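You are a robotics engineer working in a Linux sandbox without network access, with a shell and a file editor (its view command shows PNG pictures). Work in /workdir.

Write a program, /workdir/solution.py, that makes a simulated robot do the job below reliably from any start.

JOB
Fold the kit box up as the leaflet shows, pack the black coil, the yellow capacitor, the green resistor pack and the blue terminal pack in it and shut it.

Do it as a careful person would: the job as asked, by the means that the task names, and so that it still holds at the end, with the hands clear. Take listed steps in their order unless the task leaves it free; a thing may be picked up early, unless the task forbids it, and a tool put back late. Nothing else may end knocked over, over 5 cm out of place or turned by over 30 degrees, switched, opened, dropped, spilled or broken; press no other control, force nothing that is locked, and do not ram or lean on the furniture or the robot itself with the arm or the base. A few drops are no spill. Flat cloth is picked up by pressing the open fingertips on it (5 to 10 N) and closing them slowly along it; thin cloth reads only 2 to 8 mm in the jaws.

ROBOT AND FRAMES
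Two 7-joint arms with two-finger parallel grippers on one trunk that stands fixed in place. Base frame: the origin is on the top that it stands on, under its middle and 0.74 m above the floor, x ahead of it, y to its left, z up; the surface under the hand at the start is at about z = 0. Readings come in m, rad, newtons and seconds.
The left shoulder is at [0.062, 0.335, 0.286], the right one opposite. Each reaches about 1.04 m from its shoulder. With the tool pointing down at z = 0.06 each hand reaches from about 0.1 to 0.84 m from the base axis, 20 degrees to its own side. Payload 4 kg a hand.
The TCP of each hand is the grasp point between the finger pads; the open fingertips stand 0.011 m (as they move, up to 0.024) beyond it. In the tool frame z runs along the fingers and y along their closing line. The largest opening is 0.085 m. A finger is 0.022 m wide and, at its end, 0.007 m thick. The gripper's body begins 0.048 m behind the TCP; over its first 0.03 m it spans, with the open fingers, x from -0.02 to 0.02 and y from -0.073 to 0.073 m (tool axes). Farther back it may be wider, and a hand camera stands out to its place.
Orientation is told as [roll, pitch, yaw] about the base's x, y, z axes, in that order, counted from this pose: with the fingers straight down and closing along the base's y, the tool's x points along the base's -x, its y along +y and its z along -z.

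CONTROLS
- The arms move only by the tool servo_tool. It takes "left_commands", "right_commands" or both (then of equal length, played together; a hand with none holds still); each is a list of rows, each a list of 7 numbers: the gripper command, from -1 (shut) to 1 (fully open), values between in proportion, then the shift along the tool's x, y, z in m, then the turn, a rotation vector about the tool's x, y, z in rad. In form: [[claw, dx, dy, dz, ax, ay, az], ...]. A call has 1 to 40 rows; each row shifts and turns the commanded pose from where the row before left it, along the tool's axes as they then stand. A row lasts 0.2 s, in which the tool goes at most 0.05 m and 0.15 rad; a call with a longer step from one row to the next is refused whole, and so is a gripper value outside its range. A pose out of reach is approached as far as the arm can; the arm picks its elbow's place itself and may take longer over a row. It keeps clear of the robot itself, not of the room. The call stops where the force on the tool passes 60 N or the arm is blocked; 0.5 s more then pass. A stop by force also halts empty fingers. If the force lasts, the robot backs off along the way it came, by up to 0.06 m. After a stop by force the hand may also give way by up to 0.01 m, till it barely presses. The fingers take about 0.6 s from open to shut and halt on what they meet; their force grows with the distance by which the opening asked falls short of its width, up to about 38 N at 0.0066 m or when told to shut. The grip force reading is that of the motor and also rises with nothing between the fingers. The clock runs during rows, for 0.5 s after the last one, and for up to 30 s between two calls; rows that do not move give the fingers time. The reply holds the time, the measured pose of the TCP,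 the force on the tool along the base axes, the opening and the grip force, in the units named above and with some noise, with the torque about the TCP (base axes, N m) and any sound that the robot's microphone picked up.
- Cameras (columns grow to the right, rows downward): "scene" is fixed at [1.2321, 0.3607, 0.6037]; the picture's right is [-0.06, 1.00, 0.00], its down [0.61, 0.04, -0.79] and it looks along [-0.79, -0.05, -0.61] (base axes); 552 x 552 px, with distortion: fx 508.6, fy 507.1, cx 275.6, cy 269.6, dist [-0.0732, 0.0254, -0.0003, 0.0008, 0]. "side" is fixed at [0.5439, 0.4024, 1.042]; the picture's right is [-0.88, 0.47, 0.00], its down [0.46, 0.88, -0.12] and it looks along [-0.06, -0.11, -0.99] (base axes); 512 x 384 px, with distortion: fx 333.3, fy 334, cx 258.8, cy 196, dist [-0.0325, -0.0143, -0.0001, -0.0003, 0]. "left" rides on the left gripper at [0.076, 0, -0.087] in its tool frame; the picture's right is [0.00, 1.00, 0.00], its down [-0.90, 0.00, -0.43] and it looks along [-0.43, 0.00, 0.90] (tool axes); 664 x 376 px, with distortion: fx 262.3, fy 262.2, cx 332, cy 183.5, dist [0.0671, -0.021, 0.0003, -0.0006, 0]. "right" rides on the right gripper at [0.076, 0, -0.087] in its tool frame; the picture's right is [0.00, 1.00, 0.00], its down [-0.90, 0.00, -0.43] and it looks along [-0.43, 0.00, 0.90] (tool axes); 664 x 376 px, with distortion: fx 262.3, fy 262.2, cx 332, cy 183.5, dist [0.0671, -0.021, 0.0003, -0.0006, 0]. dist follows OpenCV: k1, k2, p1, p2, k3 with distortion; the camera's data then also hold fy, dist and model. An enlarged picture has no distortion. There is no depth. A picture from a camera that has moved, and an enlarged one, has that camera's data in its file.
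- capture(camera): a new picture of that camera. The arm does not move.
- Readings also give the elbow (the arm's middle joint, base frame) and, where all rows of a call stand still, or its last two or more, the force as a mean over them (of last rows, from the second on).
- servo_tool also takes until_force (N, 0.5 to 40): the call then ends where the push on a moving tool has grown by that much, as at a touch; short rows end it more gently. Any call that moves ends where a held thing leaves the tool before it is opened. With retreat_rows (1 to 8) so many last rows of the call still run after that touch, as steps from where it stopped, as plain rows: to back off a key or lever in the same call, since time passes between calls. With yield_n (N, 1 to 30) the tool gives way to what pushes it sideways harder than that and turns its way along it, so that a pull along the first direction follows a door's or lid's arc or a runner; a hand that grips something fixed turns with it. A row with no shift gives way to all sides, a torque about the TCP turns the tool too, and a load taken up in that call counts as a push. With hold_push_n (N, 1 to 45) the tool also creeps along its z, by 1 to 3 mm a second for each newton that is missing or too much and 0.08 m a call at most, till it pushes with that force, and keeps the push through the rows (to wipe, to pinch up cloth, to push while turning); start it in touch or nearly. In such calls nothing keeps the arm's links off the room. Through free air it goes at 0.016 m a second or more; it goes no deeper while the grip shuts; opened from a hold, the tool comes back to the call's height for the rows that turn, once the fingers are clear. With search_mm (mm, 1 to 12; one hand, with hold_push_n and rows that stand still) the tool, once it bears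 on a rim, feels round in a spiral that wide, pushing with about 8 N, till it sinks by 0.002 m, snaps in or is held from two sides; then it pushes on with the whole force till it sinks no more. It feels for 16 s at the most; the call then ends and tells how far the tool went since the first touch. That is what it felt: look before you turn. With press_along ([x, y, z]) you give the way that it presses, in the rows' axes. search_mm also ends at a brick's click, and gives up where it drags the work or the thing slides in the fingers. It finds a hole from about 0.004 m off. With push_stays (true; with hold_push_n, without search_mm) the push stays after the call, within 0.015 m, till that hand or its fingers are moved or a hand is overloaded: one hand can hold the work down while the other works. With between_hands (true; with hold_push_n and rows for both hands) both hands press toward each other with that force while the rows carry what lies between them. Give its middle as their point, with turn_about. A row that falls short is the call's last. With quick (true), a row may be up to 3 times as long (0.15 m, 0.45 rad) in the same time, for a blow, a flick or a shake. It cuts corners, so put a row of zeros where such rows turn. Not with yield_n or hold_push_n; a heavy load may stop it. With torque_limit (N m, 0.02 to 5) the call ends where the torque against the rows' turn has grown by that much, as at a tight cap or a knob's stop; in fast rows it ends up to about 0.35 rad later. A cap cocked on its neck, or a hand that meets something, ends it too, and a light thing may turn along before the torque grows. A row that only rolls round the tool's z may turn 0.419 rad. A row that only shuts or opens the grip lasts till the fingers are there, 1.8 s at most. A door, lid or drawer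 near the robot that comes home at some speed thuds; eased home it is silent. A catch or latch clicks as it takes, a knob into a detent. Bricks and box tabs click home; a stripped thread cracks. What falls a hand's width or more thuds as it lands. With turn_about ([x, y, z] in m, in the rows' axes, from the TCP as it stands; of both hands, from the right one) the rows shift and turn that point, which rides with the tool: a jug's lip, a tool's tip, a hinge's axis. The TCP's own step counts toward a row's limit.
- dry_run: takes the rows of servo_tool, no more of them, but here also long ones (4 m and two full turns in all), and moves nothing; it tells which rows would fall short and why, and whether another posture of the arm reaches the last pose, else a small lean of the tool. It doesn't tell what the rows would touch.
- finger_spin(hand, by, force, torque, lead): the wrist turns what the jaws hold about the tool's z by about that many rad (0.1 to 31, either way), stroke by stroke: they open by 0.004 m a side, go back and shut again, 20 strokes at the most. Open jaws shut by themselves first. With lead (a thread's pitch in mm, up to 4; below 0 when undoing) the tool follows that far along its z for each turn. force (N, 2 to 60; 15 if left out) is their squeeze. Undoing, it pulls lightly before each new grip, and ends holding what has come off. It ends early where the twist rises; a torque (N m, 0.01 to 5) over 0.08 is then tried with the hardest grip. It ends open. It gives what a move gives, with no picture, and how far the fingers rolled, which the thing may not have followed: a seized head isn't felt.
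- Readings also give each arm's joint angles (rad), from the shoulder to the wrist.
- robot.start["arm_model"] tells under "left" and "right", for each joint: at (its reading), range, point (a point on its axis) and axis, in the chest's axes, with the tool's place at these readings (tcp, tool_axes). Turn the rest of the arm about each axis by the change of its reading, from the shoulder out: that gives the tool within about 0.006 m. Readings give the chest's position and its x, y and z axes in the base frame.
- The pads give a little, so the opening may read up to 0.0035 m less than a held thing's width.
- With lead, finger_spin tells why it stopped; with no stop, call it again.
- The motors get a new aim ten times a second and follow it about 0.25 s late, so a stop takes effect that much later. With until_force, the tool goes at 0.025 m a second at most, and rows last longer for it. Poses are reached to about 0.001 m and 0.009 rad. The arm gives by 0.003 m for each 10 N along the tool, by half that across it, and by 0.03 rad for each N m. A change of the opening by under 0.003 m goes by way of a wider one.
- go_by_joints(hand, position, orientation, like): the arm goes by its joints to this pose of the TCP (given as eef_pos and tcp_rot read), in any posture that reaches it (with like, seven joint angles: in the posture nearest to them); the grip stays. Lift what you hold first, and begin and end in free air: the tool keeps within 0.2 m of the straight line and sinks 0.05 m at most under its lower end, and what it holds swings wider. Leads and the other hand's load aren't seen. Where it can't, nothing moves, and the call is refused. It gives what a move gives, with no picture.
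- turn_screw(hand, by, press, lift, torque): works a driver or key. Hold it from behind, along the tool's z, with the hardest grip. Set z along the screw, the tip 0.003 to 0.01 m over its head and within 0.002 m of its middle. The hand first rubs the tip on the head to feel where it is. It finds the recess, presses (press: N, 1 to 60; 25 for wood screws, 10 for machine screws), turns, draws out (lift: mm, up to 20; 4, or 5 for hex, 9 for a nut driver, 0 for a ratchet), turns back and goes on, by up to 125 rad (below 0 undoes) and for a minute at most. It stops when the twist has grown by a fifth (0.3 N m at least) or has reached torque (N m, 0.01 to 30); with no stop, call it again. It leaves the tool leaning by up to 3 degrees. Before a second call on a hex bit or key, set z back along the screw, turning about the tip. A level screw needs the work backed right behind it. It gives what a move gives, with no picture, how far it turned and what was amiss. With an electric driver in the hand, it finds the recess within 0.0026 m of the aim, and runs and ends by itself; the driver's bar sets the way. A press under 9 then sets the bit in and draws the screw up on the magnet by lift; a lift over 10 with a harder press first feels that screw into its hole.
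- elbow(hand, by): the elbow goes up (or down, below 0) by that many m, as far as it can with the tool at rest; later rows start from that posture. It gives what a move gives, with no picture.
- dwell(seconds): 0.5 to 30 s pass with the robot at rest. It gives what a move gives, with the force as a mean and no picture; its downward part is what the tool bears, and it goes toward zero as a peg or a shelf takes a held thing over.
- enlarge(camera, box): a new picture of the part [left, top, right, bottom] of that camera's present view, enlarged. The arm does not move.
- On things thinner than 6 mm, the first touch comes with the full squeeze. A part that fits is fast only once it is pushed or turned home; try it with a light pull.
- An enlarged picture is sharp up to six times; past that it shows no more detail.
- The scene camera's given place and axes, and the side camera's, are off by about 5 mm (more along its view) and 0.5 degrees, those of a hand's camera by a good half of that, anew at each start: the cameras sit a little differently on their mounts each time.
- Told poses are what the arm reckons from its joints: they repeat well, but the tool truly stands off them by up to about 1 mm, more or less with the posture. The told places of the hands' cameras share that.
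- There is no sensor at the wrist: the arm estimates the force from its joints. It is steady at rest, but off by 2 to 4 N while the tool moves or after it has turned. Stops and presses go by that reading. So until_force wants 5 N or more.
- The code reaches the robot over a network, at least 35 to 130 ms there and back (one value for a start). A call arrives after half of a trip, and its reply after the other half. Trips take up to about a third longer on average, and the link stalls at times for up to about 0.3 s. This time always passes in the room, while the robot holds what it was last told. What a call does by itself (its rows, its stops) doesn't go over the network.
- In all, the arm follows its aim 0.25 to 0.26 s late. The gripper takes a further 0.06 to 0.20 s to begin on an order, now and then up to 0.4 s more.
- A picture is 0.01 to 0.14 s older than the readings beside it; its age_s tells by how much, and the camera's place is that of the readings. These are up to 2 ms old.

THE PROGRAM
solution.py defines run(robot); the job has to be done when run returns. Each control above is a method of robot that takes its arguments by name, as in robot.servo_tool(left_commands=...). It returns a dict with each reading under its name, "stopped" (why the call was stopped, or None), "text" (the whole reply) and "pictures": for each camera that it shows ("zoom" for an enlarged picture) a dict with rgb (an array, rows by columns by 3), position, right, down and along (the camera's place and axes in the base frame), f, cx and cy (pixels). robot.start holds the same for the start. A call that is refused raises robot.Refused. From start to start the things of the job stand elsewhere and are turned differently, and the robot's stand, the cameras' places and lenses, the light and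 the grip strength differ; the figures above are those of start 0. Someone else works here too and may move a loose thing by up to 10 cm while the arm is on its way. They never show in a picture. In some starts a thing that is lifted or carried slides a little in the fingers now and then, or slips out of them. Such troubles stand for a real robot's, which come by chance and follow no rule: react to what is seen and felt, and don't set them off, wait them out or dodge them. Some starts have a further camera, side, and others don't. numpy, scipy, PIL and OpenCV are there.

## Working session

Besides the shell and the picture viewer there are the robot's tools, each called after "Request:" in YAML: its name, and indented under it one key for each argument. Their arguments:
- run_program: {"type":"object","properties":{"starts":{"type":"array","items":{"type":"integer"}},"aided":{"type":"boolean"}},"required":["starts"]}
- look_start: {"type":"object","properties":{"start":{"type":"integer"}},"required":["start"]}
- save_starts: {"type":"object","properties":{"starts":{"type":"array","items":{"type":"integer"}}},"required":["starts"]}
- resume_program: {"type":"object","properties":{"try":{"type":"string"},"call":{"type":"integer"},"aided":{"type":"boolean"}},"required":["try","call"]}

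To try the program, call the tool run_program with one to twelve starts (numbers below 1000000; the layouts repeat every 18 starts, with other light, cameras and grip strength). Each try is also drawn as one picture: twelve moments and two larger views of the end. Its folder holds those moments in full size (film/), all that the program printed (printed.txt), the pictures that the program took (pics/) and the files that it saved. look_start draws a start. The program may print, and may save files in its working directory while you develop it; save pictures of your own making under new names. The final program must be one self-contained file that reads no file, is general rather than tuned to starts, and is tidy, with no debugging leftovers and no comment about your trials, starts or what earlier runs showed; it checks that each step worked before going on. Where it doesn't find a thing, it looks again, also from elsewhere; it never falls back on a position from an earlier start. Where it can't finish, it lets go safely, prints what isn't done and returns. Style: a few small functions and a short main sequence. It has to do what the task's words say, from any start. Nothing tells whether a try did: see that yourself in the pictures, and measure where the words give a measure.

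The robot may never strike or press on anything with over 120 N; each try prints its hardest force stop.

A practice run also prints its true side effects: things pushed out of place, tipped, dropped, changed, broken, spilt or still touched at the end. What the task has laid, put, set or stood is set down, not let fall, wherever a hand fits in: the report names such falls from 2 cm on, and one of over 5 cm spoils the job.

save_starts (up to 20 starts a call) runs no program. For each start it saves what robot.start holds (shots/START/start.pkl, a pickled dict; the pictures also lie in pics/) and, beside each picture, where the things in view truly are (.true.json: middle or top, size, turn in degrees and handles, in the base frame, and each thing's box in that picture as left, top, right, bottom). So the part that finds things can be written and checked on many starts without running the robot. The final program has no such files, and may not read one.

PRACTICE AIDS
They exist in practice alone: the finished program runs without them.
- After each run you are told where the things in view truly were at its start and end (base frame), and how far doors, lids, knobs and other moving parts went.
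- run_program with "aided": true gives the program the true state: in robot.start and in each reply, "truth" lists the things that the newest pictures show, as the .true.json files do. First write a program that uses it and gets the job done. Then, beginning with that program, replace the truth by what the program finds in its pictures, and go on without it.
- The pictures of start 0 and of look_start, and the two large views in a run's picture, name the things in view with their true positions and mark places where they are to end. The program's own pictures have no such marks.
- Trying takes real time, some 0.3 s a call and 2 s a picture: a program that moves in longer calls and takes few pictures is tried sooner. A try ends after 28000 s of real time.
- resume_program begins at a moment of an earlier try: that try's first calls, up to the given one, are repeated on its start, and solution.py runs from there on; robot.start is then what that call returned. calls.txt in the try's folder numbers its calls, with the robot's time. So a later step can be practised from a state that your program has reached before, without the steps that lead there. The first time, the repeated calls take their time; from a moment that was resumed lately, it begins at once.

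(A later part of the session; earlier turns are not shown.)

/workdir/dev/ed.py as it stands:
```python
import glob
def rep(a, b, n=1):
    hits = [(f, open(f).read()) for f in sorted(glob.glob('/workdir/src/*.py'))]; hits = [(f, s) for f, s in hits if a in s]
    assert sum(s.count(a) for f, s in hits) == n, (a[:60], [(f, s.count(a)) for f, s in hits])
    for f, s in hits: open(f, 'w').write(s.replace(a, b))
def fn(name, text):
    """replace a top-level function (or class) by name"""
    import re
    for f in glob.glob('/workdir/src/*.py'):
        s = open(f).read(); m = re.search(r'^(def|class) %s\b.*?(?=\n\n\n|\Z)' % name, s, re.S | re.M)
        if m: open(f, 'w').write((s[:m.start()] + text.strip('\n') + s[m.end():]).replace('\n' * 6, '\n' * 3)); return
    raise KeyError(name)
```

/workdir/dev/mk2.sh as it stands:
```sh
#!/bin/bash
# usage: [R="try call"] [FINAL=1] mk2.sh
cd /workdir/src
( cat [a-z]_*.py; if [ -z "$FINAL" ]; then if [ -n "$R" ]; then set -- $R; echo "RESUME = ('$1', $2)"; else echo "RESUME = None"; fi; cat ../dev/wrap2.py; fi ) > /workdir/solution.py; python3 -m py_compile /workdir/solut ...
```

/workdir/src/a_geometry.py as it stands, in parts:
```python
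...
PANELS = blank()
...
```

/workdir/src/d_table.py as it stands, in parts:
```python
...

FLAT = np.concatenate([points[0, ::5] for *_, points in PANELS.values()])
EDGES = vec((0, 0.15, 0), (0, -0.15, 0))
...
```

```bash
cd /workdir/src; PYTHONPATH=../dev python3 - <<'E'
from ed import *
rep("FLAT = np.concatenate([points[0, ::5] for *_, points in PANELS.values()])","FLAT = np.concatenate([np.linspace(-0.3 * X, 0.06 * X, 10), *[points[0, ::5] for *_, points in PANELS.values()]])")
E
cd ..; python3 dev/mock.py 14 122 | cut -c1-900 & python3 dev/mock.py 140 104 | cut -c1-900; wait; dev/mk2.sh
```

```text
140  goal [  0.3    0.03 -32.  ] black l -79>-75/15 [ 0.255 -0.36 ] black r -130>-134/15 [ 0.33  -0.405] green r 137>117/15 [ 0.3   -0.495] blue  r 66>70/-15 [ 0.27 -0.03] blue  l -20>-47/15 [ 0.225 -0.375] slid [  0.23   -0.067 -79.896] slid [  0.3    0.03 -32.  ] black r -10>-76/0 [0.309 0.082] yello l -176>-170/25 [ 0.15 -0.18] yello r -171>172/25 [ 0.33  -0.225] yello r -8>-76/0 [ 0.344 -0.026] green r -46>15/0 [0.286 0.017] blue  r 128>15/15 [0.382 0.042] 
    581 s, 174 calls, 152 pics, cpu 35; take right j4 143, carry right j4 142, take right pole overlap 0, carry right pole overlap 0, hover hands overlap -4, pinned right j7 180, bend_ears left j4 144, bend_ears right pole overlap -14, roll_inner_w right j4 144, take hands overlap -4, carry hands overlap -5, hover right j1 223, take right j1 172, carry right j1 189, set_down right j1 191, set_down right j7 178, rise right j1 188, hover right j7 173, tuck_wings right j1 228, tuck_wings right j4 147, tuck_wings right j7 174, tuck_flap right j1 226, tuck_flap right j4 146, tuck_flap hands overlap 19
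104  goal [  0.3    0.03 -32.  ] black r 162>132/25 [ 0.33 -0.42] green r 128>111/15 [ 0.285 -0.51 ] blue  l 164>164/15 [ 0.165 -0.06 ] blue  l 163>-136/15 [ 0.24  -0.375] slid [  0.233  -0.051 -82.438] slid [  0.3    0.03 -32.  ] black r -10>-76/0 [0.304 0.085] yello r -179>157/45 [ 0.33  -0.225] yello r -23>-75/0 [ 0.338 -0.022] green r -48>15/0 [0.281 0.021] blue  r -156>16/15 [0.377 0.047] 
    549 s, 158 calls, 139 pics, cpu 30; rise left j6 115, carry hands overlap 36, set_down hands overlap 45, rise hands overlap 39, hover hands overlap 31, pinned right j7 184, bend_ears left j4 144, bend_ears right pole overlap -11, roll_inner_w right j4 144, take right j1 174, take right j4 143, carry right j4 144, carry right j1 190, carry right j7 178, set_down right j1 192, set_down right j7 178, rise right j1 189, hover right j1 224, hover right j7 173, take right j7 186, take right j3 174, tuck_wings right j1 229, tuck_wings right j4 147, tuck_wings right j7 173, tuck_flap right j1 226, tuck_flap right j4 146, tuck_flap hands overlap 18
14  goal [  0.3   0.  -38. ] black r 151>136/25 [ 0.33  -0.405] green r 126>112/15 [ 0.285 -0.51 ] blue  r 66>61/-15 [ 0.33 -0.6 ] slid [  0.233  -0.039 -82.492] slid [  0.3   0.  -38. ] black r -14>-81/0 [0.307 0.064] yello r -171>152/35 [ 0.33  -0.255] yello r -28>-81/0 [ 0.332 -0.046] green r -68>10/0 [0.279 0.002] blue  r -44>10/0 [0.378 0.021] 
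    530 s, 151 calls, 133 pics, cpu 31; take right j4 142, take right pole overlap -3, carry right pole overlap -3, pinned right j7 195, hook right j4 143, bend_ears right pole overlap -9, bend_ears right j7 181, roll_inner_w right j4 147, take right j1 176, carry right j1 188, carry right j7 173, set_down right j1 190, set_down right j7 180, rise right j1 186, hover right j1 223, carry right j4 142, hover right j7 171, tuck_wings right j1 228, tuck_wings right j4 150, tuck_wings right j7 182, tuck_flap right j1 225, tuck_flap right j4 149, tuck_flap right j7 179, tuck_flap hands overlap 38, hover hands overlap 3
122  goal [  0.3    0.03 -32.  ] black l -83>-76/15 [ 0.24 -0.36] green r 125>118/15 [ 0.33 -0.42] black r -151>-158/15 [ 0.285 -0.51 ] blue  r 66>71/-15 [ 0.27 -0.03] blue  l -18>-16/15 [ 0.24 -0.36] slid [  0.232  -0.059 -79.92 ] slid [  0.3    0.03 -32.  ] black r -30>-77/0 [0.31  0.084] yello l -178>-170/35 [ 0.15 -0.18] yello r -170>172/25 [ 0.33  -0.225] yello r -8>-76/0 [ 0.344 -0.024] green r -35>14/0 [0.287 0.019] blue  r -20>-17/-15 [ 0.33 -0.42] blue  r -21>14/0 [0.385 0.043] 
    597 s, 182 calls, 159 pics, cpu 34; take right j4 142, take right pole overlap 0, carry right pole overlap 0, carry hands overlap -5, set_down hands overlap -8, hover hands overlap -1, pinned right j7 175, bend_ears left j4 143, bend_ears right pole overlap -12, roll_inner_w right j4 144, take hands overlap -4, hover right j1 223, take right j1 172, carry right j1 190, set_down right j1 192, set_down right j7 178, rise right j1 188, hover right j7 173, tuck_wings right j1 228, tuck_wings right j4 147, tuck_wings right j7 175, tuck_flap right j1 226, tuck_flap right j4 146, tuck_flap right j7 172, tuck_flap hands overlap 19
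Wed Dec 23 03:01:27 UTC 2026
```

Request:
run_program:
  starts: [86,212]
  aided: true

```text
start 86: the program ran to its end; ended at 383 s after 236 calls; force stops 0; side effects: none; picture: runs/049_start86/film.png
truly, at the start (base frame, m): kit box middle [0.225, 0.102, 0.002], turned -4.0 degrees; black coil middle [0.195, -0.278, 0.011], turned 140.0 degrees; kit box inside top [0.225, 0.104, 0.003], turned -4.0 degrees; yellow capacitor middle [0.032, -0.225, 0.011], turned -174.0 degrees; green resistor pack middle [0.287, -0.277, 0.009], turned -53.0 degrees; blue terminal pack middle [0.049, -0.144, 0.011], turned -24.0 degrees; kit box right front ear middle [0.329, -0.023, 0.002], turned to -0.0 degrees (shut 90.0, open 0.0); kit box right side middle [0.337, 0.094, 0.002], turned to 0.0 degrees (shut 90.0, open 0.0); kit box wall top middle [0.215, -0.044, 0.002], turned to -0.0 degrees (shut 90.0, open 0.0); kit box front wall middle [0.217, -0.015, 0.002], turned to -0.0 degrees (shut 90.0, open 0.0); kit box inner wall middle [0.213, -0.072, 0.002], turned to 0.0 degrees (shut 90.0, open 0.0); kit box right back ear middle [0.344, 0.211, 0.002], turned to 0.0 degrees (shut 90.0, open 0.0); kit box left front ear middle [0.105, -0.008, 0.002], turned to -0.0 degrees (shut 90.0, open 0.0); kit box back wall middle [0.233, 0.219, 0.002], turned to -0.0 degrees (shut 90.0, open 0.0); kit box left side middle [0.113, 0.109, 0.002], turned to 0.0 degrees (shut 90.0, open 0.0)
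truly, at the end (base frame, m): kit box middle [0.21, -0.026, 0.002], turned -1.0 degrees; black coil middle [0.331, -0.406, 0.011], turned 122.0 degrees; kit box inside top [0.21, -0.024, 0.003], turned -1.0 degrees; yellow capacitor middle [0.032, -0.225, 0.011], turned -174.0 degrees; green resistor pack middle [0.287, -0.511, 0.009], turned -67.0 degrees; blue terminal pack middle [0.33, -0.601, 0.011], turned -29.0 degrees; kit box right front ear middle [0.32, -0.145, 0.002], turned to 0.0 degrees (shut 90.0, open 0.0); kit box right back ear middle [0.324, 0.089, 0.002], turned to 0.1 degrees (shut 90.0, open 0.0); kit box front wall middle [0.208, -0.143, 0.002], turned to 0.0 degrees (shut 90.0, open 0.0); kit box wall top middle [0.207, -0.172, 0.002], turned to -0.0 degrees (shut 90.0, open 0.0); kit box right side middle [0.322, -0.028, 0.002], turned to 0.0 degrees (shut 90.0, open 0.0); kit box right lid wing middle [0.316, 0.205, 0.002], turned to 0.0 degrees (shut 90.0, open 0.0); kit box inner wall middle [0.207, -0.2, 0.002], turned to -0.0 degrees (shut 90.0, open 0.0); kit box back wall middle [0.212, 0.091, 0.002], turned to -0.0 degrees (shut 90.0, open 0.0); kit box lid middle [0.214, 0.203, 0.002], turned to 0.0 degrees (shut 90.0, open 0.0); kit box left front ear middle [0.096, -0.141, 0.002], turned to 0.8 degrees (shut 90.0, open 0.0)
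truly, parts that move: kit box right front ear turns from 90 (shut) to 0 (open) degrees: -0 at the start, -0 to -0 on the way, 0 at the end; kit box right side turns from 90 (shut) to 0 (open) degrees: 0 at the start, 0 to 0 on the way, 0 at the end; kit box wall top turns from 90 (shut) to 0 (open) degrees: -0 at the start, -0 to -0 on the way, -0 at the end; kit box front wall turns from 90 (shut) to 0 (open) degrees: -0 at the start, -0 to -0 on the way, 0 at the end; kit box inner wall turns from 90 (shut) to 0 (open) degrees: 0 at the start, 0 to 0 on the way, -0 at the end; kit box right back ear turns from 90 (shut) to 0 (open) degrees: 0 at the start, 0 to 0.1 on the way, 0.1 at the end; kit box left front ear turns from 90 (shut) to 0 (open) degrees: -0 at the start, -0 to 0.8 on the way, 0.8 at the end; kit box back wall turns from 90 (shut) to 0 (open) degrees: -0 at the start, -0 to -0 on the way, -0 at the end
slide was broken off: stopped in row 15 (right hand): the arm was blocked (arm near the robot's body); the commanded pose is now the measured one
slide was broken off: stopped in row 15 (right hand): the arm was blocked (arm near the robot's body); the commanded pose is now the measured one
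slide was broken off: stopped in row 15 (right hand): the arm was blocked (arm near the robot's body); the commanded pose is now the measured one
slide was broken off: stopped in row 15 (right hand): the arm was blocked (arm near the robot's body); the commanded pose is now the measured one
slide was broken off: stopped in row 15 (right hand): the arm was blocked (arm near the robot's body); the commanded pose is now the measured one
slide was broken off: stopped in row 15 (right hand): the arm was blocked (arm near the robot's body); the commanded pose is now the measured one
slide was broken off: stopped in row 15 (right hand): the arm was blocked (arm near the robot's body); the commanded pose is now the measured one
slide was broken off: stopped in row 15 (right hand): the arm was blocked (arm near the robot's body); the commanded pose is now the measured one
slide was broken off: stopped in row 15 (right hand): the arm was blocked (arm near the robot's body); the commanded pose is now the measured one
slide was broken off: stopped in row 15 (right hand): the arm was blocked (arm near the robot's body); the commanded pose is now the measured one
Stopped: there is no room to work on the box. Not done: raise the left side, raise the right side, turn the left ears in, turn the right ears in, lock the front wall, crease the lid, pack the parts, shut the box.

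start 212: the program ran to its end; ended at 393 s after 248 calls; force stops 0; side effects: none; picture: runs/049_start212/film.png
truly, at the start (base frame, m): kit box middle [0.225, 0.102, 0.002], turned -4.0 degrees; black coil middle [0.195, -0.278, 0.011], turned 140.0 degrees; kit box inside top [0.225, 0.104, 0.003], turned -4.0 degrees; yellow capacitor middle [0.032, -0.225, 0.011], turned -174.0 degrees; green resistor pack middle [0.287, -0.277, 0.009], turned -53.0 degrees; blue terminal pack middle [0.049, -0.144, 0.011], turned -24.0 degrees; kit box right front ear middle [0.329, -0.023, 0.002], turned to -0.0 degrees (shut 90.0, open 0.0); kit box right side middle [0.337, 0.094, 0.002], turned to 0.0 degrees (shut 90.0, open 0.0); kit box right back ear middle [0.344, 0.211, 0.002], turned to 0.0 degrees (shut 90.0, open 0.0); kit box front wall middle [0.217, -0.015, 0.002], turned to -0.0 degrees (shut 90.0, open 0.0); kit box wall top middle [0.215, -0.044, 0.002], turned to -0.0 degrees (shut 90.0, open 0.0); kit box inner wall middle [0.213, -0.072, 0.002], turned to 0.0 degrees (shut 90.0, open 0.0)
truly, at the end (base frame, m): kit box middle [0.208, -0.017, 0.002], turned -4.0 degrees; black coil middle [0.33, -0.408, 0.011], turned 145.0 degrees; kit box inside top [0.208, -0.016, 0.003], turned -4.0 degrees; yellow capacitor middle [0.032, -0.225, 0.011], turned -174.0 degrees; green resistor pack middle [0.301, -0.495, 0.009], turned -63.0 degrees; blue terminal pack middle [0.239, -0.361, 0.011], turned 30.0 degrees; kit box right front ear middle [0.312, -0.142, 0.002], turned to 0.0 degrees (shut 90.0, open 0.0); kit box right back ear middle [0.327, 0.092, 0.002], turned to 0.1 degrees (shut 90.0, open 0.0); kit box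 right side middle [0.32, -0.024, 0.002], turned to 0.0 degrees (shut 90.0, open 0.0); kit box right lid wing middle [0.325, 0.208, 0.002], turned to -0.0 degrees (shut 90.0, open 0.0); kit box front wall middle [0.201, -0.134, 0.002], turned to 0.0 degrees (shut 90.0, open 0.0); kit box wall top middle [0.199, -0.163, 0.002], turned to -0.0 degrees (shut 90.0, open 0.0); kit box inner wall middle [0.197, -0.191, 0.002], turned to -0.0 degrees (shut 90.0, open 0.0); kit box back wall middle [0.215, 0.1, 0.002], turned to -0.0 degrees (shut 90.0, open 0.0); kit box lid middle [0.223, 0.212, 0.002], turned to 0.0 degrees (shut 90.0, open 0.0); kit box left front ear middle [0.089, -0.127, 0.002], turned to 0.2 degrees (shut 90.0, open 0.0)
truly, parts that move: kit box right front ear turns from 90 (shut) to 0 (open) degrees: -0 at the start, -0 to -0 on the way, 0 at the end; kit box right side turns from 90 (shut) to 0 (open) degrees: 0 at the start, 0 to 0 on the way, 0 at the end; kit box right back ear turns from 90 (shut) to 0 (open) degrees: 0 at the start, 0 to 0.1 on the way, 0.1 at the end; kit box front wall turns from 90 (shut) to 0 (open) degrees: -0 at the start, -0 to -0 on the way, 0 at the end; kit box wall top turns from 90 (shut) to 0 (open) degrees: -0 at the start, -0 to -0 on the way, -0 at the end; kit box inner wall turns from 90 (shut) to 0 (open) degrees: 0 at the start, 0 to 0 on the way, -0 at the end; kit box right lid wing turns from 90 (shut) to 0 (open) degrees: 0 at the start, 0 to 0 on the way, -0 at the end; kit box lid turns from 90 (shut) to 0 (open) degrees: 0 at the start, 0 to 0 on the way, 0 at the end
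put_aside was broken off: the left hand cannot reach
slide was broken off: stopped in row 15 (right hand): the arm was blocked (arm near the robot's body); the commanded pose is now the measured one
slide was broken off: stopped in row 15 (right hand): the arm was blocked (arm near the robot's body); the commanded pose is now the measured one
slide was broken off: stopped in row 15 (right hand): the arm was blocked (arm near the robot's body); the commanded pose is now the measured one
slide was broken off: stopped in row 15 (right hand): the arm was blocked (arm near the robot's body); the commanded pose is now the measured one
slide was broken off: stopped in row 15 (right hand): the arm was blocked (arm near the robot's body); the commanded pose is now the measured one
slide was broken off: stopped in row 15 (right hand): the arm was blocked (arm near the robot's body); the commanded pose is now the measured one
slide was broken off: stopped in row 15 (right hand): the arm was blocked (arm near the robot's body); the commanded pose is now the measured one
slide was broken off: stopped in row 15 (right hand): the arm was blocked (arm near the robot's body); the commanded pose is now the measured one
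slide was broken off: stopped in row 15 (right hand): the arm was blocked (arm near the robot's body); the commanded pose is now the measured one
slide was broken off: stopped in row 15 (right hand): the arm was blocked (arm near the robot's body); the commanded pose is now the measured one
Stopped: there is no room to work on the box. Not done: raise the left side, raise the right side, turn the left ears in, turn the right ears in, lock the front wall, crease the lid, pack the parts, shut the box.
```

```bash
cd /workdir && ls src dev && wc -l src/*.py && cat src/a_geometry.py src/c_rig.py
```

```text
dev:
base.py
drift.py
e1.py
e2.py
e3.py
e4.py
e5.py
e6.py
ed.py
last.sh
mk.sh
mk2.sh
mock.py
off.py
pv.py
rec.py
s25.py
s68.py
vis.py
wrap.py
wrap2.py

src:
a_geometry.py
b_vision.py
c_rig.py
d_table.py
e_fold.py
z_main.py
  162 src/a_geometry.py
  164 src/b_vision.py
  236 src/c_rig.py
  252 src/d_table.py
  278 src/e_fold.py
   59 src/z_main.py
 1151 total
"""Fold the kit box as its leaflet shows, pack the four parts in it and shut it.

Lengths are in metres and angles in degrees. The box frame lies under the middle of the base:
u points to the front wall, v to the left of u and z up.
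"""
import contextlib
import re

import cv2
import numpy as np
from scipy import fft, ndimage
from scipy.spatial import KDTree
from scipy.spatial.transform import Rotation

X, Y, Z = np.eye(3)
FINGERS_DOWN = np.diag([-1.0, 1, -1])
HAND = {1: 'left', -1: 'right'}
SIDE = {'left': 1, 'right': -1}
OTHER = {'left': 'right', 'right': 'left'}
CELL, CELLS, CORNER = 0.005, 288, np.array([-0.3, -0.72, 0])  # the grid of table maps
GROUND = CORNER + CELL * np.moveaxis(np.mgrid[:CELLS, :CELLS, :1][..., 0], 0, -1)

PARTS = {'black coil': (0.048, 0.048, 0.021), 'yellow capacitor': (0.046, 0.032, 0.021),
         'green resistor pack': (0.066, 0.036, 0.018), 'blue terminal pack': (0.062, 0.044, 0.021)}


class Unfinished(Exception):
    """The job cannot be carried on."""


class Blocked(Exception):
    """A move did not get to its end."""


# ---------------------------------------------------------------- geometry

def vec(*values):
    return np.array(values, float)


def cs(deg):
    return np.cos(np.radians(deg)), np.sin(np.radians(deg))


def heading(deg):
    return vec(*cs(deg), 0)


def bearing(v):
    return np.degrees(np.arctan2(v[1], v[0]))


def length(v):
    return np.linalg.norm(v, axis=-1)


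def wrap(deg, period=360):
    return (deg + period / 2) % period - period / 2


def rot(axis, deg):
    return cv2.Rodrigues(axis * np.radians(deg))[0]


def axes(x, z):
    return np.array([x, np.cross(z, x), z]).T


def upright(camera, toward=0, lean=0):
    """Tool axes with the fingers down, the camera on one heading and the wrist leaning to another."""
    return rot(heading(toward + 90), lean) @ rot(Z, camera + 180) @ FINGERS_DOWN


def tip(opening):
    """How far the fingertips stand beyond the TCP."""
    return np.sqrt(0.0575 ** 2 - (opening / 2 - 0.0055) ** 2) - 0.0328


def wrist(waypoint, behind=0.31):
    return waypoint[0] - behind * waypoint[1][:, 2]


class Frame:
    def __init__(self, origin=np.zeros(3), turn=np.eye(3)):
        self.origin, self.turn = origin, turn

    def point(self, p):
        return self.origin + np.asarray(p) @ self.turn.T

    def local(self, p):
        return (p - self.origin) @ self.turn

    def hinged(self, pivot, axis, deg):
        turn = rot(axis, deg)
        return Frame(self.point(pivot - turn @ pivot), self.turn @ turn)

    def pitched(self, deg):
        """The frame of the tray when it is tipped about its front edge."""
        return self.hinged(0.0928 * X, Y, deg)

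    def folded(self, **angles):
        """The frame that rides with the last of a chain of folded panels."""
        for name, deg in angles.items():
            self = self.hinged(*PANELS[name][1:3], deg)
        return self

    def tips(self, p, turn, opening=0.0, finger=np.zeros(3), edge=0.0):
        """The waypoint that puts the fingertips, or the one on the side given by finger, at p."""
        across = np.sign(turn[:, 1] @ finger) * opening / 2
        return self.point(p - turn @ vec(edge, across, tip(opening))), self.turn @ turn, opening


def lying(pose):
    return Frame(vec(pose[0], pose[1], 0), rot(Z, pose[2]))


def rim(corners, *heights):
    """Points round the lower and the upper face of a prism."""
    ring = np.concatenate([np.linspace(a, b, int(length(b - a) / 0.005) + 1, endpoint=False)
                           for a, b in zip(corners, np.roll(corners, -1, 0))])
    return np.array([np.c_[ring, np.full(len(ring), z)] for z in heights])


def blank():
    """The panels of the blank, drawn in mm: name -> (parent, point on the crease, its axis, rim)."""
    across = {'base': (None, (-91.3, 86.4), (91.3, 86.4)),
              'front': ('base', (91.3, 88.2), (142.4, 88.2)),
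              'top': ('front', (142.4, 85), (149.4, 85)),
              'inner': ('top', (149.4, 84), (198.5, 81)),
              'back': ('base', (-91.3, 88.2), (-142.4, 88.2)),
              'lid': ('back', (-142.4, 83), (-316, 83)),
              'flap': ('lid', (-316, 78), (-358, 67))}
    panels = {name: (parent, (half[0][0], 0), -np.sign(half[0][0]) * Y, half + [(u, -v) for u, v in half[::-1]])
              for name, (parent, *half) in across.items()}
    wing = vec((-310, 82.2), (-294, 125.5), (-198, 125.5), (-177, 120), (-160, 105), (-150, 82.2))
    for s, name in HAND.items():
        panels[name + '_wing'] = 'lid', (0, s * 82.2), s * X, wing * (1, s)
        panels[name + '_side'] = 'base', (0, s * 86.4), s * X, vec((-88, 86.4), (88, 86.4), (88, 138), (-88, 138)) * (1, s)
        for e, end in ((1, '_front'), (-1, '_back')):
            ear = vec((88.2, 89.5), (146, 89.5), (146, 126), (127, 136), (88.2, 136)) * (e, s)
            panels[name + end + '_ear'] = name + '_side', (e * 88.2, 0), -e * Y, ear
    return {name: (parent, vec(*crease, 1.5) / 1000, axis, rim(vec(*corners) / 1000, 0, 0.003))
            for name, (parent, crease, axis, corners) in panels.items()}


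PANELS = blank()
SQUARE, ROUND = vec((1, 1), (-1, 1), (-1, -1), (1, -1)) / 2, np.c_[cs(np.arange(0, 360, 11.25))] / 2
COIL = rim(0.043 * ROUND, 0.002, 0.019), rim(0.048 * ROUND, 0.019, 0.021), rim(SQUARE * (0.032, 0.014), 0.021, 0.021)


def shape(thing, state):
    """The rims of the convex pieces of the box or of a part, in the base frame."""
    if thing in PARTS:
        long, wide, high = PARTS[thing]
        pieces = COIL if thing == 'black coil' else [rim(SQUARE * (long, wide), 0, high)]
        return [lying(state[thing]).point(points) for points in pieces]
    frames = {'base': lying(state['box']).pitched(state['pitch'])}
    for name, (parent, pivot, axis, _) in list(PANELS.items())[1:]:
        frames[name] = frames[parent].hinged(pivot, axis, state[name])
    return [frame.point(PANELS[name][3]) for name, frame in frames.items()]


# ---------------------------------------------------------------- the robot

class Rig:
    """Both arms and the cameras, and what is known of the things on the table.

    A waypoint is (TCP position, tool axes, opening). The state holds (x, y, yaw) of the box and of
    each part, the angle of each crease and how each camera sits on its mount."""

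    def __init__(self, robot):
        self.robot, self.reply, self.casts, self.clicks = robot, robot.start, {}, 0
        self.aim = {hand: self.pose(hand) for hand in OTHER}
        self.shoulder = {hand: np.add(self.reply['chest position'], self.reply['arm_model'][hand]['point'][1])
                         for hand in OTHER}
        self.in_reach = (GROUND[..., 0] > -0.1) & np.any([length(GROUND - s) < 0.97 for s in self.shoulder.values()], 0)
        self.state = {**dict.fromkeys([*PANELS, 'pitch'], 0.0), **dict.fromkeys(['box', *PARTS], GROUND.mean((0, 1))),
                      **dict.fromkeys(['scene', *OTHER], np.zeros(6))}

    @property
    def box(self):
        return lying(self.state['box'])

    def opening(self, hand):
        return self.reply[hand + '_opening']

    def pose(self, hand):
        turn = Rotation.from_euler('xyz', self.reply[hand + '_tcp_rot']).as_matrix() @ FINGERS_DOWN
        return vec(*self.reply[hand + '_eef_pos']), turn, self.opening(hand)

    def posture(self, hand, waypoint):
        """How far the wrist is from the shoulder, and how far the camera is turned from facing away from it."""
        arm = wrist(waypoint) - self.shoulder[hand]
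        return length(arm), wrap(bearing(waypoint[1][:, 0]) - bearing(arm))

    def unwind(self, hand, waypoint):
        """Go by the joints to a waypoint with the fingers down, in the plain elbow-up posture."""
        first, last = -SIDE[hand] * vec(bearing(waypoint[0] - self.shoulder[hand]), self.posture(hand, waypoint)[1])
        like = np.radians([first, 28, 0, 80, 0, 72, last])
        angles = Rotation.from_matrix(waypoint[1] @ FINGERS_DOWN).as_euler('xyz')
        try:
            self.reply = self.robot.go_by_joints(hand=hand, position=waypoint[0].tolist(), orientation=angles.tolist(),
                                                 like=like.tolist())
            self.aim[hand] = self.pose(hand) if self.reply['stopped'] else waypoint
        except self.robot.Refused:
            self.move(**{hand: [waypoint]})

    def roll(self, hand, waypoint):
        """The turn about the upright to a waypoint, the long way round if the last joint has no room for the short."""
        joint = -SIDE[hand] * np.degrees(self.reply[hand + '_joint angles'][6])
        now, then = (self.posture(hand, w)[1] for w in (self.aim[hand], waypoint))
        short = wrap(bearing(waypoint[1][:, 0]) - bearing(self.aim[hand][1][:, 0]))
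        end = joint + wrap(now - joint) + short + wrap(then - now - short)
        return short - 360 * np.sign(end) * (abs(end) > 195 and abs(short) > 15)

    def path(self, hand, waypoints, step):
        """Waypoints one row apart."""
        path = [self.aim[hand]]
        (p, turn, _), first = path[0], waypoints[0]
        roll = self.roll(hand, first)
        if abs(roll) > 110 and max(turn[2, 2], first[1][2, 2]) < -0.6:
            waypoints = [((p + first[0]) / 2, upright(bearing(turn[:, 0]) + roll / 2), first[2]), *waypoints]
        for goal, goal_turn, opening in waypoints:
            p, turn, _ = path[-1]
            spin = Rotation.from_matrix(turn.T @ goal_turn).as_rotvec()
            rows = int(max(length(goal - p) / step, length(spin) / 0.14)) + 1
            path += [(p + (goal - p) * t, turn @ cv2.Rodrigues(spin * t)[0], opening) for t in np.linspace(0, 1, rows + 1)[1:]]
        return path[1:]

    def row(self, hand, waypoint):
        (p, turn, _), self.aim[hand] = self.aim[hand], waypoint
        spin = Rotation.from_matrix(turn.T @ waypoint[1]).as_rotvec()
        return vec(min(1, waypoint[2] / 0.0425 - 1), *(waypoint[0] - p) @ turn, *spin).tolist()

    def move(self, step=0.04, touch=None, **ways):
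        """Take the hands through their waypoints; a hand without any keeps its aim.
        Returns True if the move ended early at a touch of the given force."""
        paths = {hand: self.path(hand, ways.get(hand) or [self.aim[hand]], step) for hand in OTHER}
        count = max(map(len, paths.values()))
        paths = {hand: path + path[-1:] * (count - len(path)) for hand, path in paths.items()}
        rows = {hand + '_commands': [self.row(hand, waypoint) for waypoint in path[:40]] for hand, path in paths.items()}
        self.reply = self.robot.servo_tool(**rows, **({'until_force': touch} if touch else {}))
        self.clicks += str(self.reply.get('heard')).count('click')
        stop, done = self.reply['stopped'], 40
        for hand in OTHER:
            aim = self.aim[hand]
            short = hand + ' hand out of reach' in self.reply['text']
            if stop or short:
                self.aim[hand] = (*self.pose(hand)[:2], aim[2])
            if short and not stop and length(aim[0] - self.aim[hand][0]) > 0.012:
                raise Blocked(f'the {hand} hand cannot reach')
        if stop:
            if 'held thing' not in stop:
                if touch:
                    return True
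                raise Blocked(stop)
            done = int(re.search(r'row (\d+)|$', stop).group(1) or min(count, 40)) - 1
        return done < count and self.move(step, touch, **{hand: path[done:] for hand, path in paths.items()})

    def go(self, hand, waypoints, touch=None):
        return self.move(touch=touch, **{hand: waypoints})

    def settle(self):
        """Rows are relative, so the aims drift. Set them by the readings; both hands must be in free air."""
        for hand, (_, turn, opening) in self.aim.items():
            p, read, _ = self.pose(hand)
            self.aim[hand] = p, Rotation.from_matrix([turn, turn, read]).mean().as_matrix(), opening

    def picture(self, camera, points=None):
        """A new picture; from the scene camera, enlarged to the given points if they are in its view."""
        whole = self.robot.start['pictures']['scene']
        pixels = np.zeros((1, 2)) if points is None else project(whole, points, {}).reshape(-1, 2)
        half = np.ptp(pixels, axis=0).max() / 2 + 25
        middle = (pixels.min(0) + pixels.max(0)) / 2
        crop = np.clip([middle - half, middle + half], 0, whole['rgb'].shape[1::-1]).round()
        if min(crop[1] - crop[0]) > 40:
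            pic = self.robot.enlarge(camera=camera, box=crop.ravel().tolist())['pictures']['zoom']
        else:
            pic = self.robot.capture(camera=camera)['pictures'][camera]
        joints = [(s * (1, 1, 0), s, self.reply[hand + '_elbow'], wrist(self.aim[hand]), wrist(self.aim[hand], 0.06))
                  for hand, s in self.shoulder.items()]
        pic = develop(pic, camera, self.casts)
        pic['hidden'] = hidden(pic, np.concatenate([np.linspace(a, b, 10) for arm in joints for a, b in zip(arm, arm[1:])]))
        return pic

    def views(self, thing, hands=OTHER):
        return [self.picture('scene', np.concatenate(shape(thing, self.state), 1)), *map(self.picture, hands)]


# ---------------------------------------------------------------- finding things

def parked(hand, work=np.zeros(3)):
    """Up and out of the way of the other hand's work."""
    s = SIDE[hand]
    return Frame().tips(vec(0.36, s * max(0.3, s * work[1] + 0.24), 0.36), upright(s * 60), 0.085)


def rise(rig, height=0.15):
    """Open the fingers and lift both hands straight up."""
    now = {hand: (p, turn, max(0.06, rig.opening(hand) + 0.015)) for hand, (p, turn, _) in rig.aim.items()}
    rig.move(**{hand: [w] * 4 + [(np.maximum(w[0], (-1, -1, height)), *w[1:])] for hand, w in now.items()})


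def let_go(rig):
    """Lower whatever part is held till it rests on something, then take both hands away."""
    for hand in OTHER:
        for _ in range(3 * int(rig.aim[hand][2] == 0 and rig.opening(hand) > 0.025)):
            p, turn, _ = rig.aim[hand]
            with contextlib.suppress(Blocked):
                rig.go(hand, [(vec(p[0], p[1], 0.02), turn, 0)], touch=12)
                break
    rise(rig)


def attempt(rig, action, *arguments):
    """Carry out an action, letting go if it is blocked, and bring the hands back above the box."""
    try:
        action(rig, *arguments)
        hover(rig)
    except Blocked as reason:
        print(f'{action.__name__} was broken off: {reason}')
        let_go(rig)
        find(rig, 'box', look_round(rig, rig.box.origin))
        hover(rig)


def inside(rig, name):
    return rig.state['front'] > 60 and abs(rig.box.local(rig.state[name])[:2]).max() < 0.08


def hover(rig):
    """Both hands above the base with their cameras on the outside, where all cameras see the box.
    A hand that has reached far across comes back first."""
    x, y, yaw = rig.state['box']
    frame = lying((max(x, 0.34), y, np.clip(yaw, -10, 10)))
    ways = {hand: [frame.tips(vec(0, s * 0.12, 0.2), upright(s * 90), 0.085)] for s, hand in HAND.items()}
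    for s, hand in HAND.items():
        if s * (rig.aim[hand][0][1] - y) < -0.12:
            rig.go(hand, ways[hand])
    rig.move(**ways)
    rig.settle()


def find(rig, thing, pics, slack=None):
    """Update the pose of the box or of a part, searching for it if it is not where it was. True if seen."""
    turn, yaws, rate = (3, range(-180, 180, 4), np.mean) if thing == 'box' else (20, range(0, 180, 15), max)
    enough = 0.55 if thing == 'black coil' else 0.33
    slack = {thing: vec(0.01, 0.01, turn), **(slack or {})}
    state, shares = fit(pics, thing, rig.state, slack)
    if rate(shares) < 0.55:
        moved = dict(rig.state)
        for _ in range(2):
            moved[thing] = search(pics, thing, moved, yaws, rig.in_reach)
        state, shares = max((state, shares), fit(pics, thing, moved, slack), key=lambda found: sum(found[1]))
    if rate(shares) > enough:
        rig.state = state
    return rate(shares) > enough


def locate(rig, hands=OTHER, **expected):
    """Look at the box. Returns the creases that stand well short of their expected angles."""
    rig.state.update(expected)
    slack = {name: 4 for name in [*PANELS, 'pitch'] if abs(rig.state[name]) > 3}
    pics = rig.views('box', hands)
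    if not find(rig, 'box', pics, slack) and not find(rig, 'box', [rig.picture('scene')], slack):
        raise Blocked('the box is not in sight')
    for name in expected:
        rig.state[name] = gauge(pics, rig.state, name)
    return [name for name, deg in expected.items() if rig.state[name] < deg - 22]


def look_round(rig, middle):
    """Pictures of the table round a point, from two sides with each hand and from the scene camera."""
    frame, pics = lying((np.clip(middle[0], 0.36, 0.45), np.clip(middle[1], -0.15, 0.15), 0)), []
    rise(rig)
    for s, hand in HAND.items():
        rig.unwind(hand, frame.tips(vec(0.13, s * 0.14, 0.32), upright(-s * 25), 0.085))
    pics += map(rig.picture, OTHER)
    rig.move(**{hand: [frame.tips(vec(0, s * 0.16, 0.3), upright(s * 100 + 10), 0.085)] for s, hand in HAND.items()})
    return pics + [*map(rig.picture, OTHER), rig.picture('scene')]


def survey(rig):
    """Find the flat blank, calibrate the cameras on it, find the parts and map the table."""
    find(rig, 'box', [rig.picture('scene')])
    rise(rig, 0.36)
    pics, mount = [], np.repeat((0.003, 0.005), 3)
    for aside in (0, -0.2, 0.2):
        pics += look_round(rig, rig.box.point(-0.08 * X) + aside * Y)
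        slack = {'left': mount, 'right': mount, 'scene': 2 * mount}
        missing = [] if find(rig, 'box', pics, slack) and find(rig, 'box', pics + rig.views('box', ()), slack) else ['box']
        missing += [name for name in PARTS if not find(rig, name, pics)]
        if not missing:
            parts = np.mean([rig.state[name] for name in PARTS], 0)
            return Table(rig, pics + (look_round(rig, parts) if abs(parts[1] - rig.box.origin[1]) > 0.25 else []))
    raise Unfinished('not found: ' + ', '.join(missing))
```

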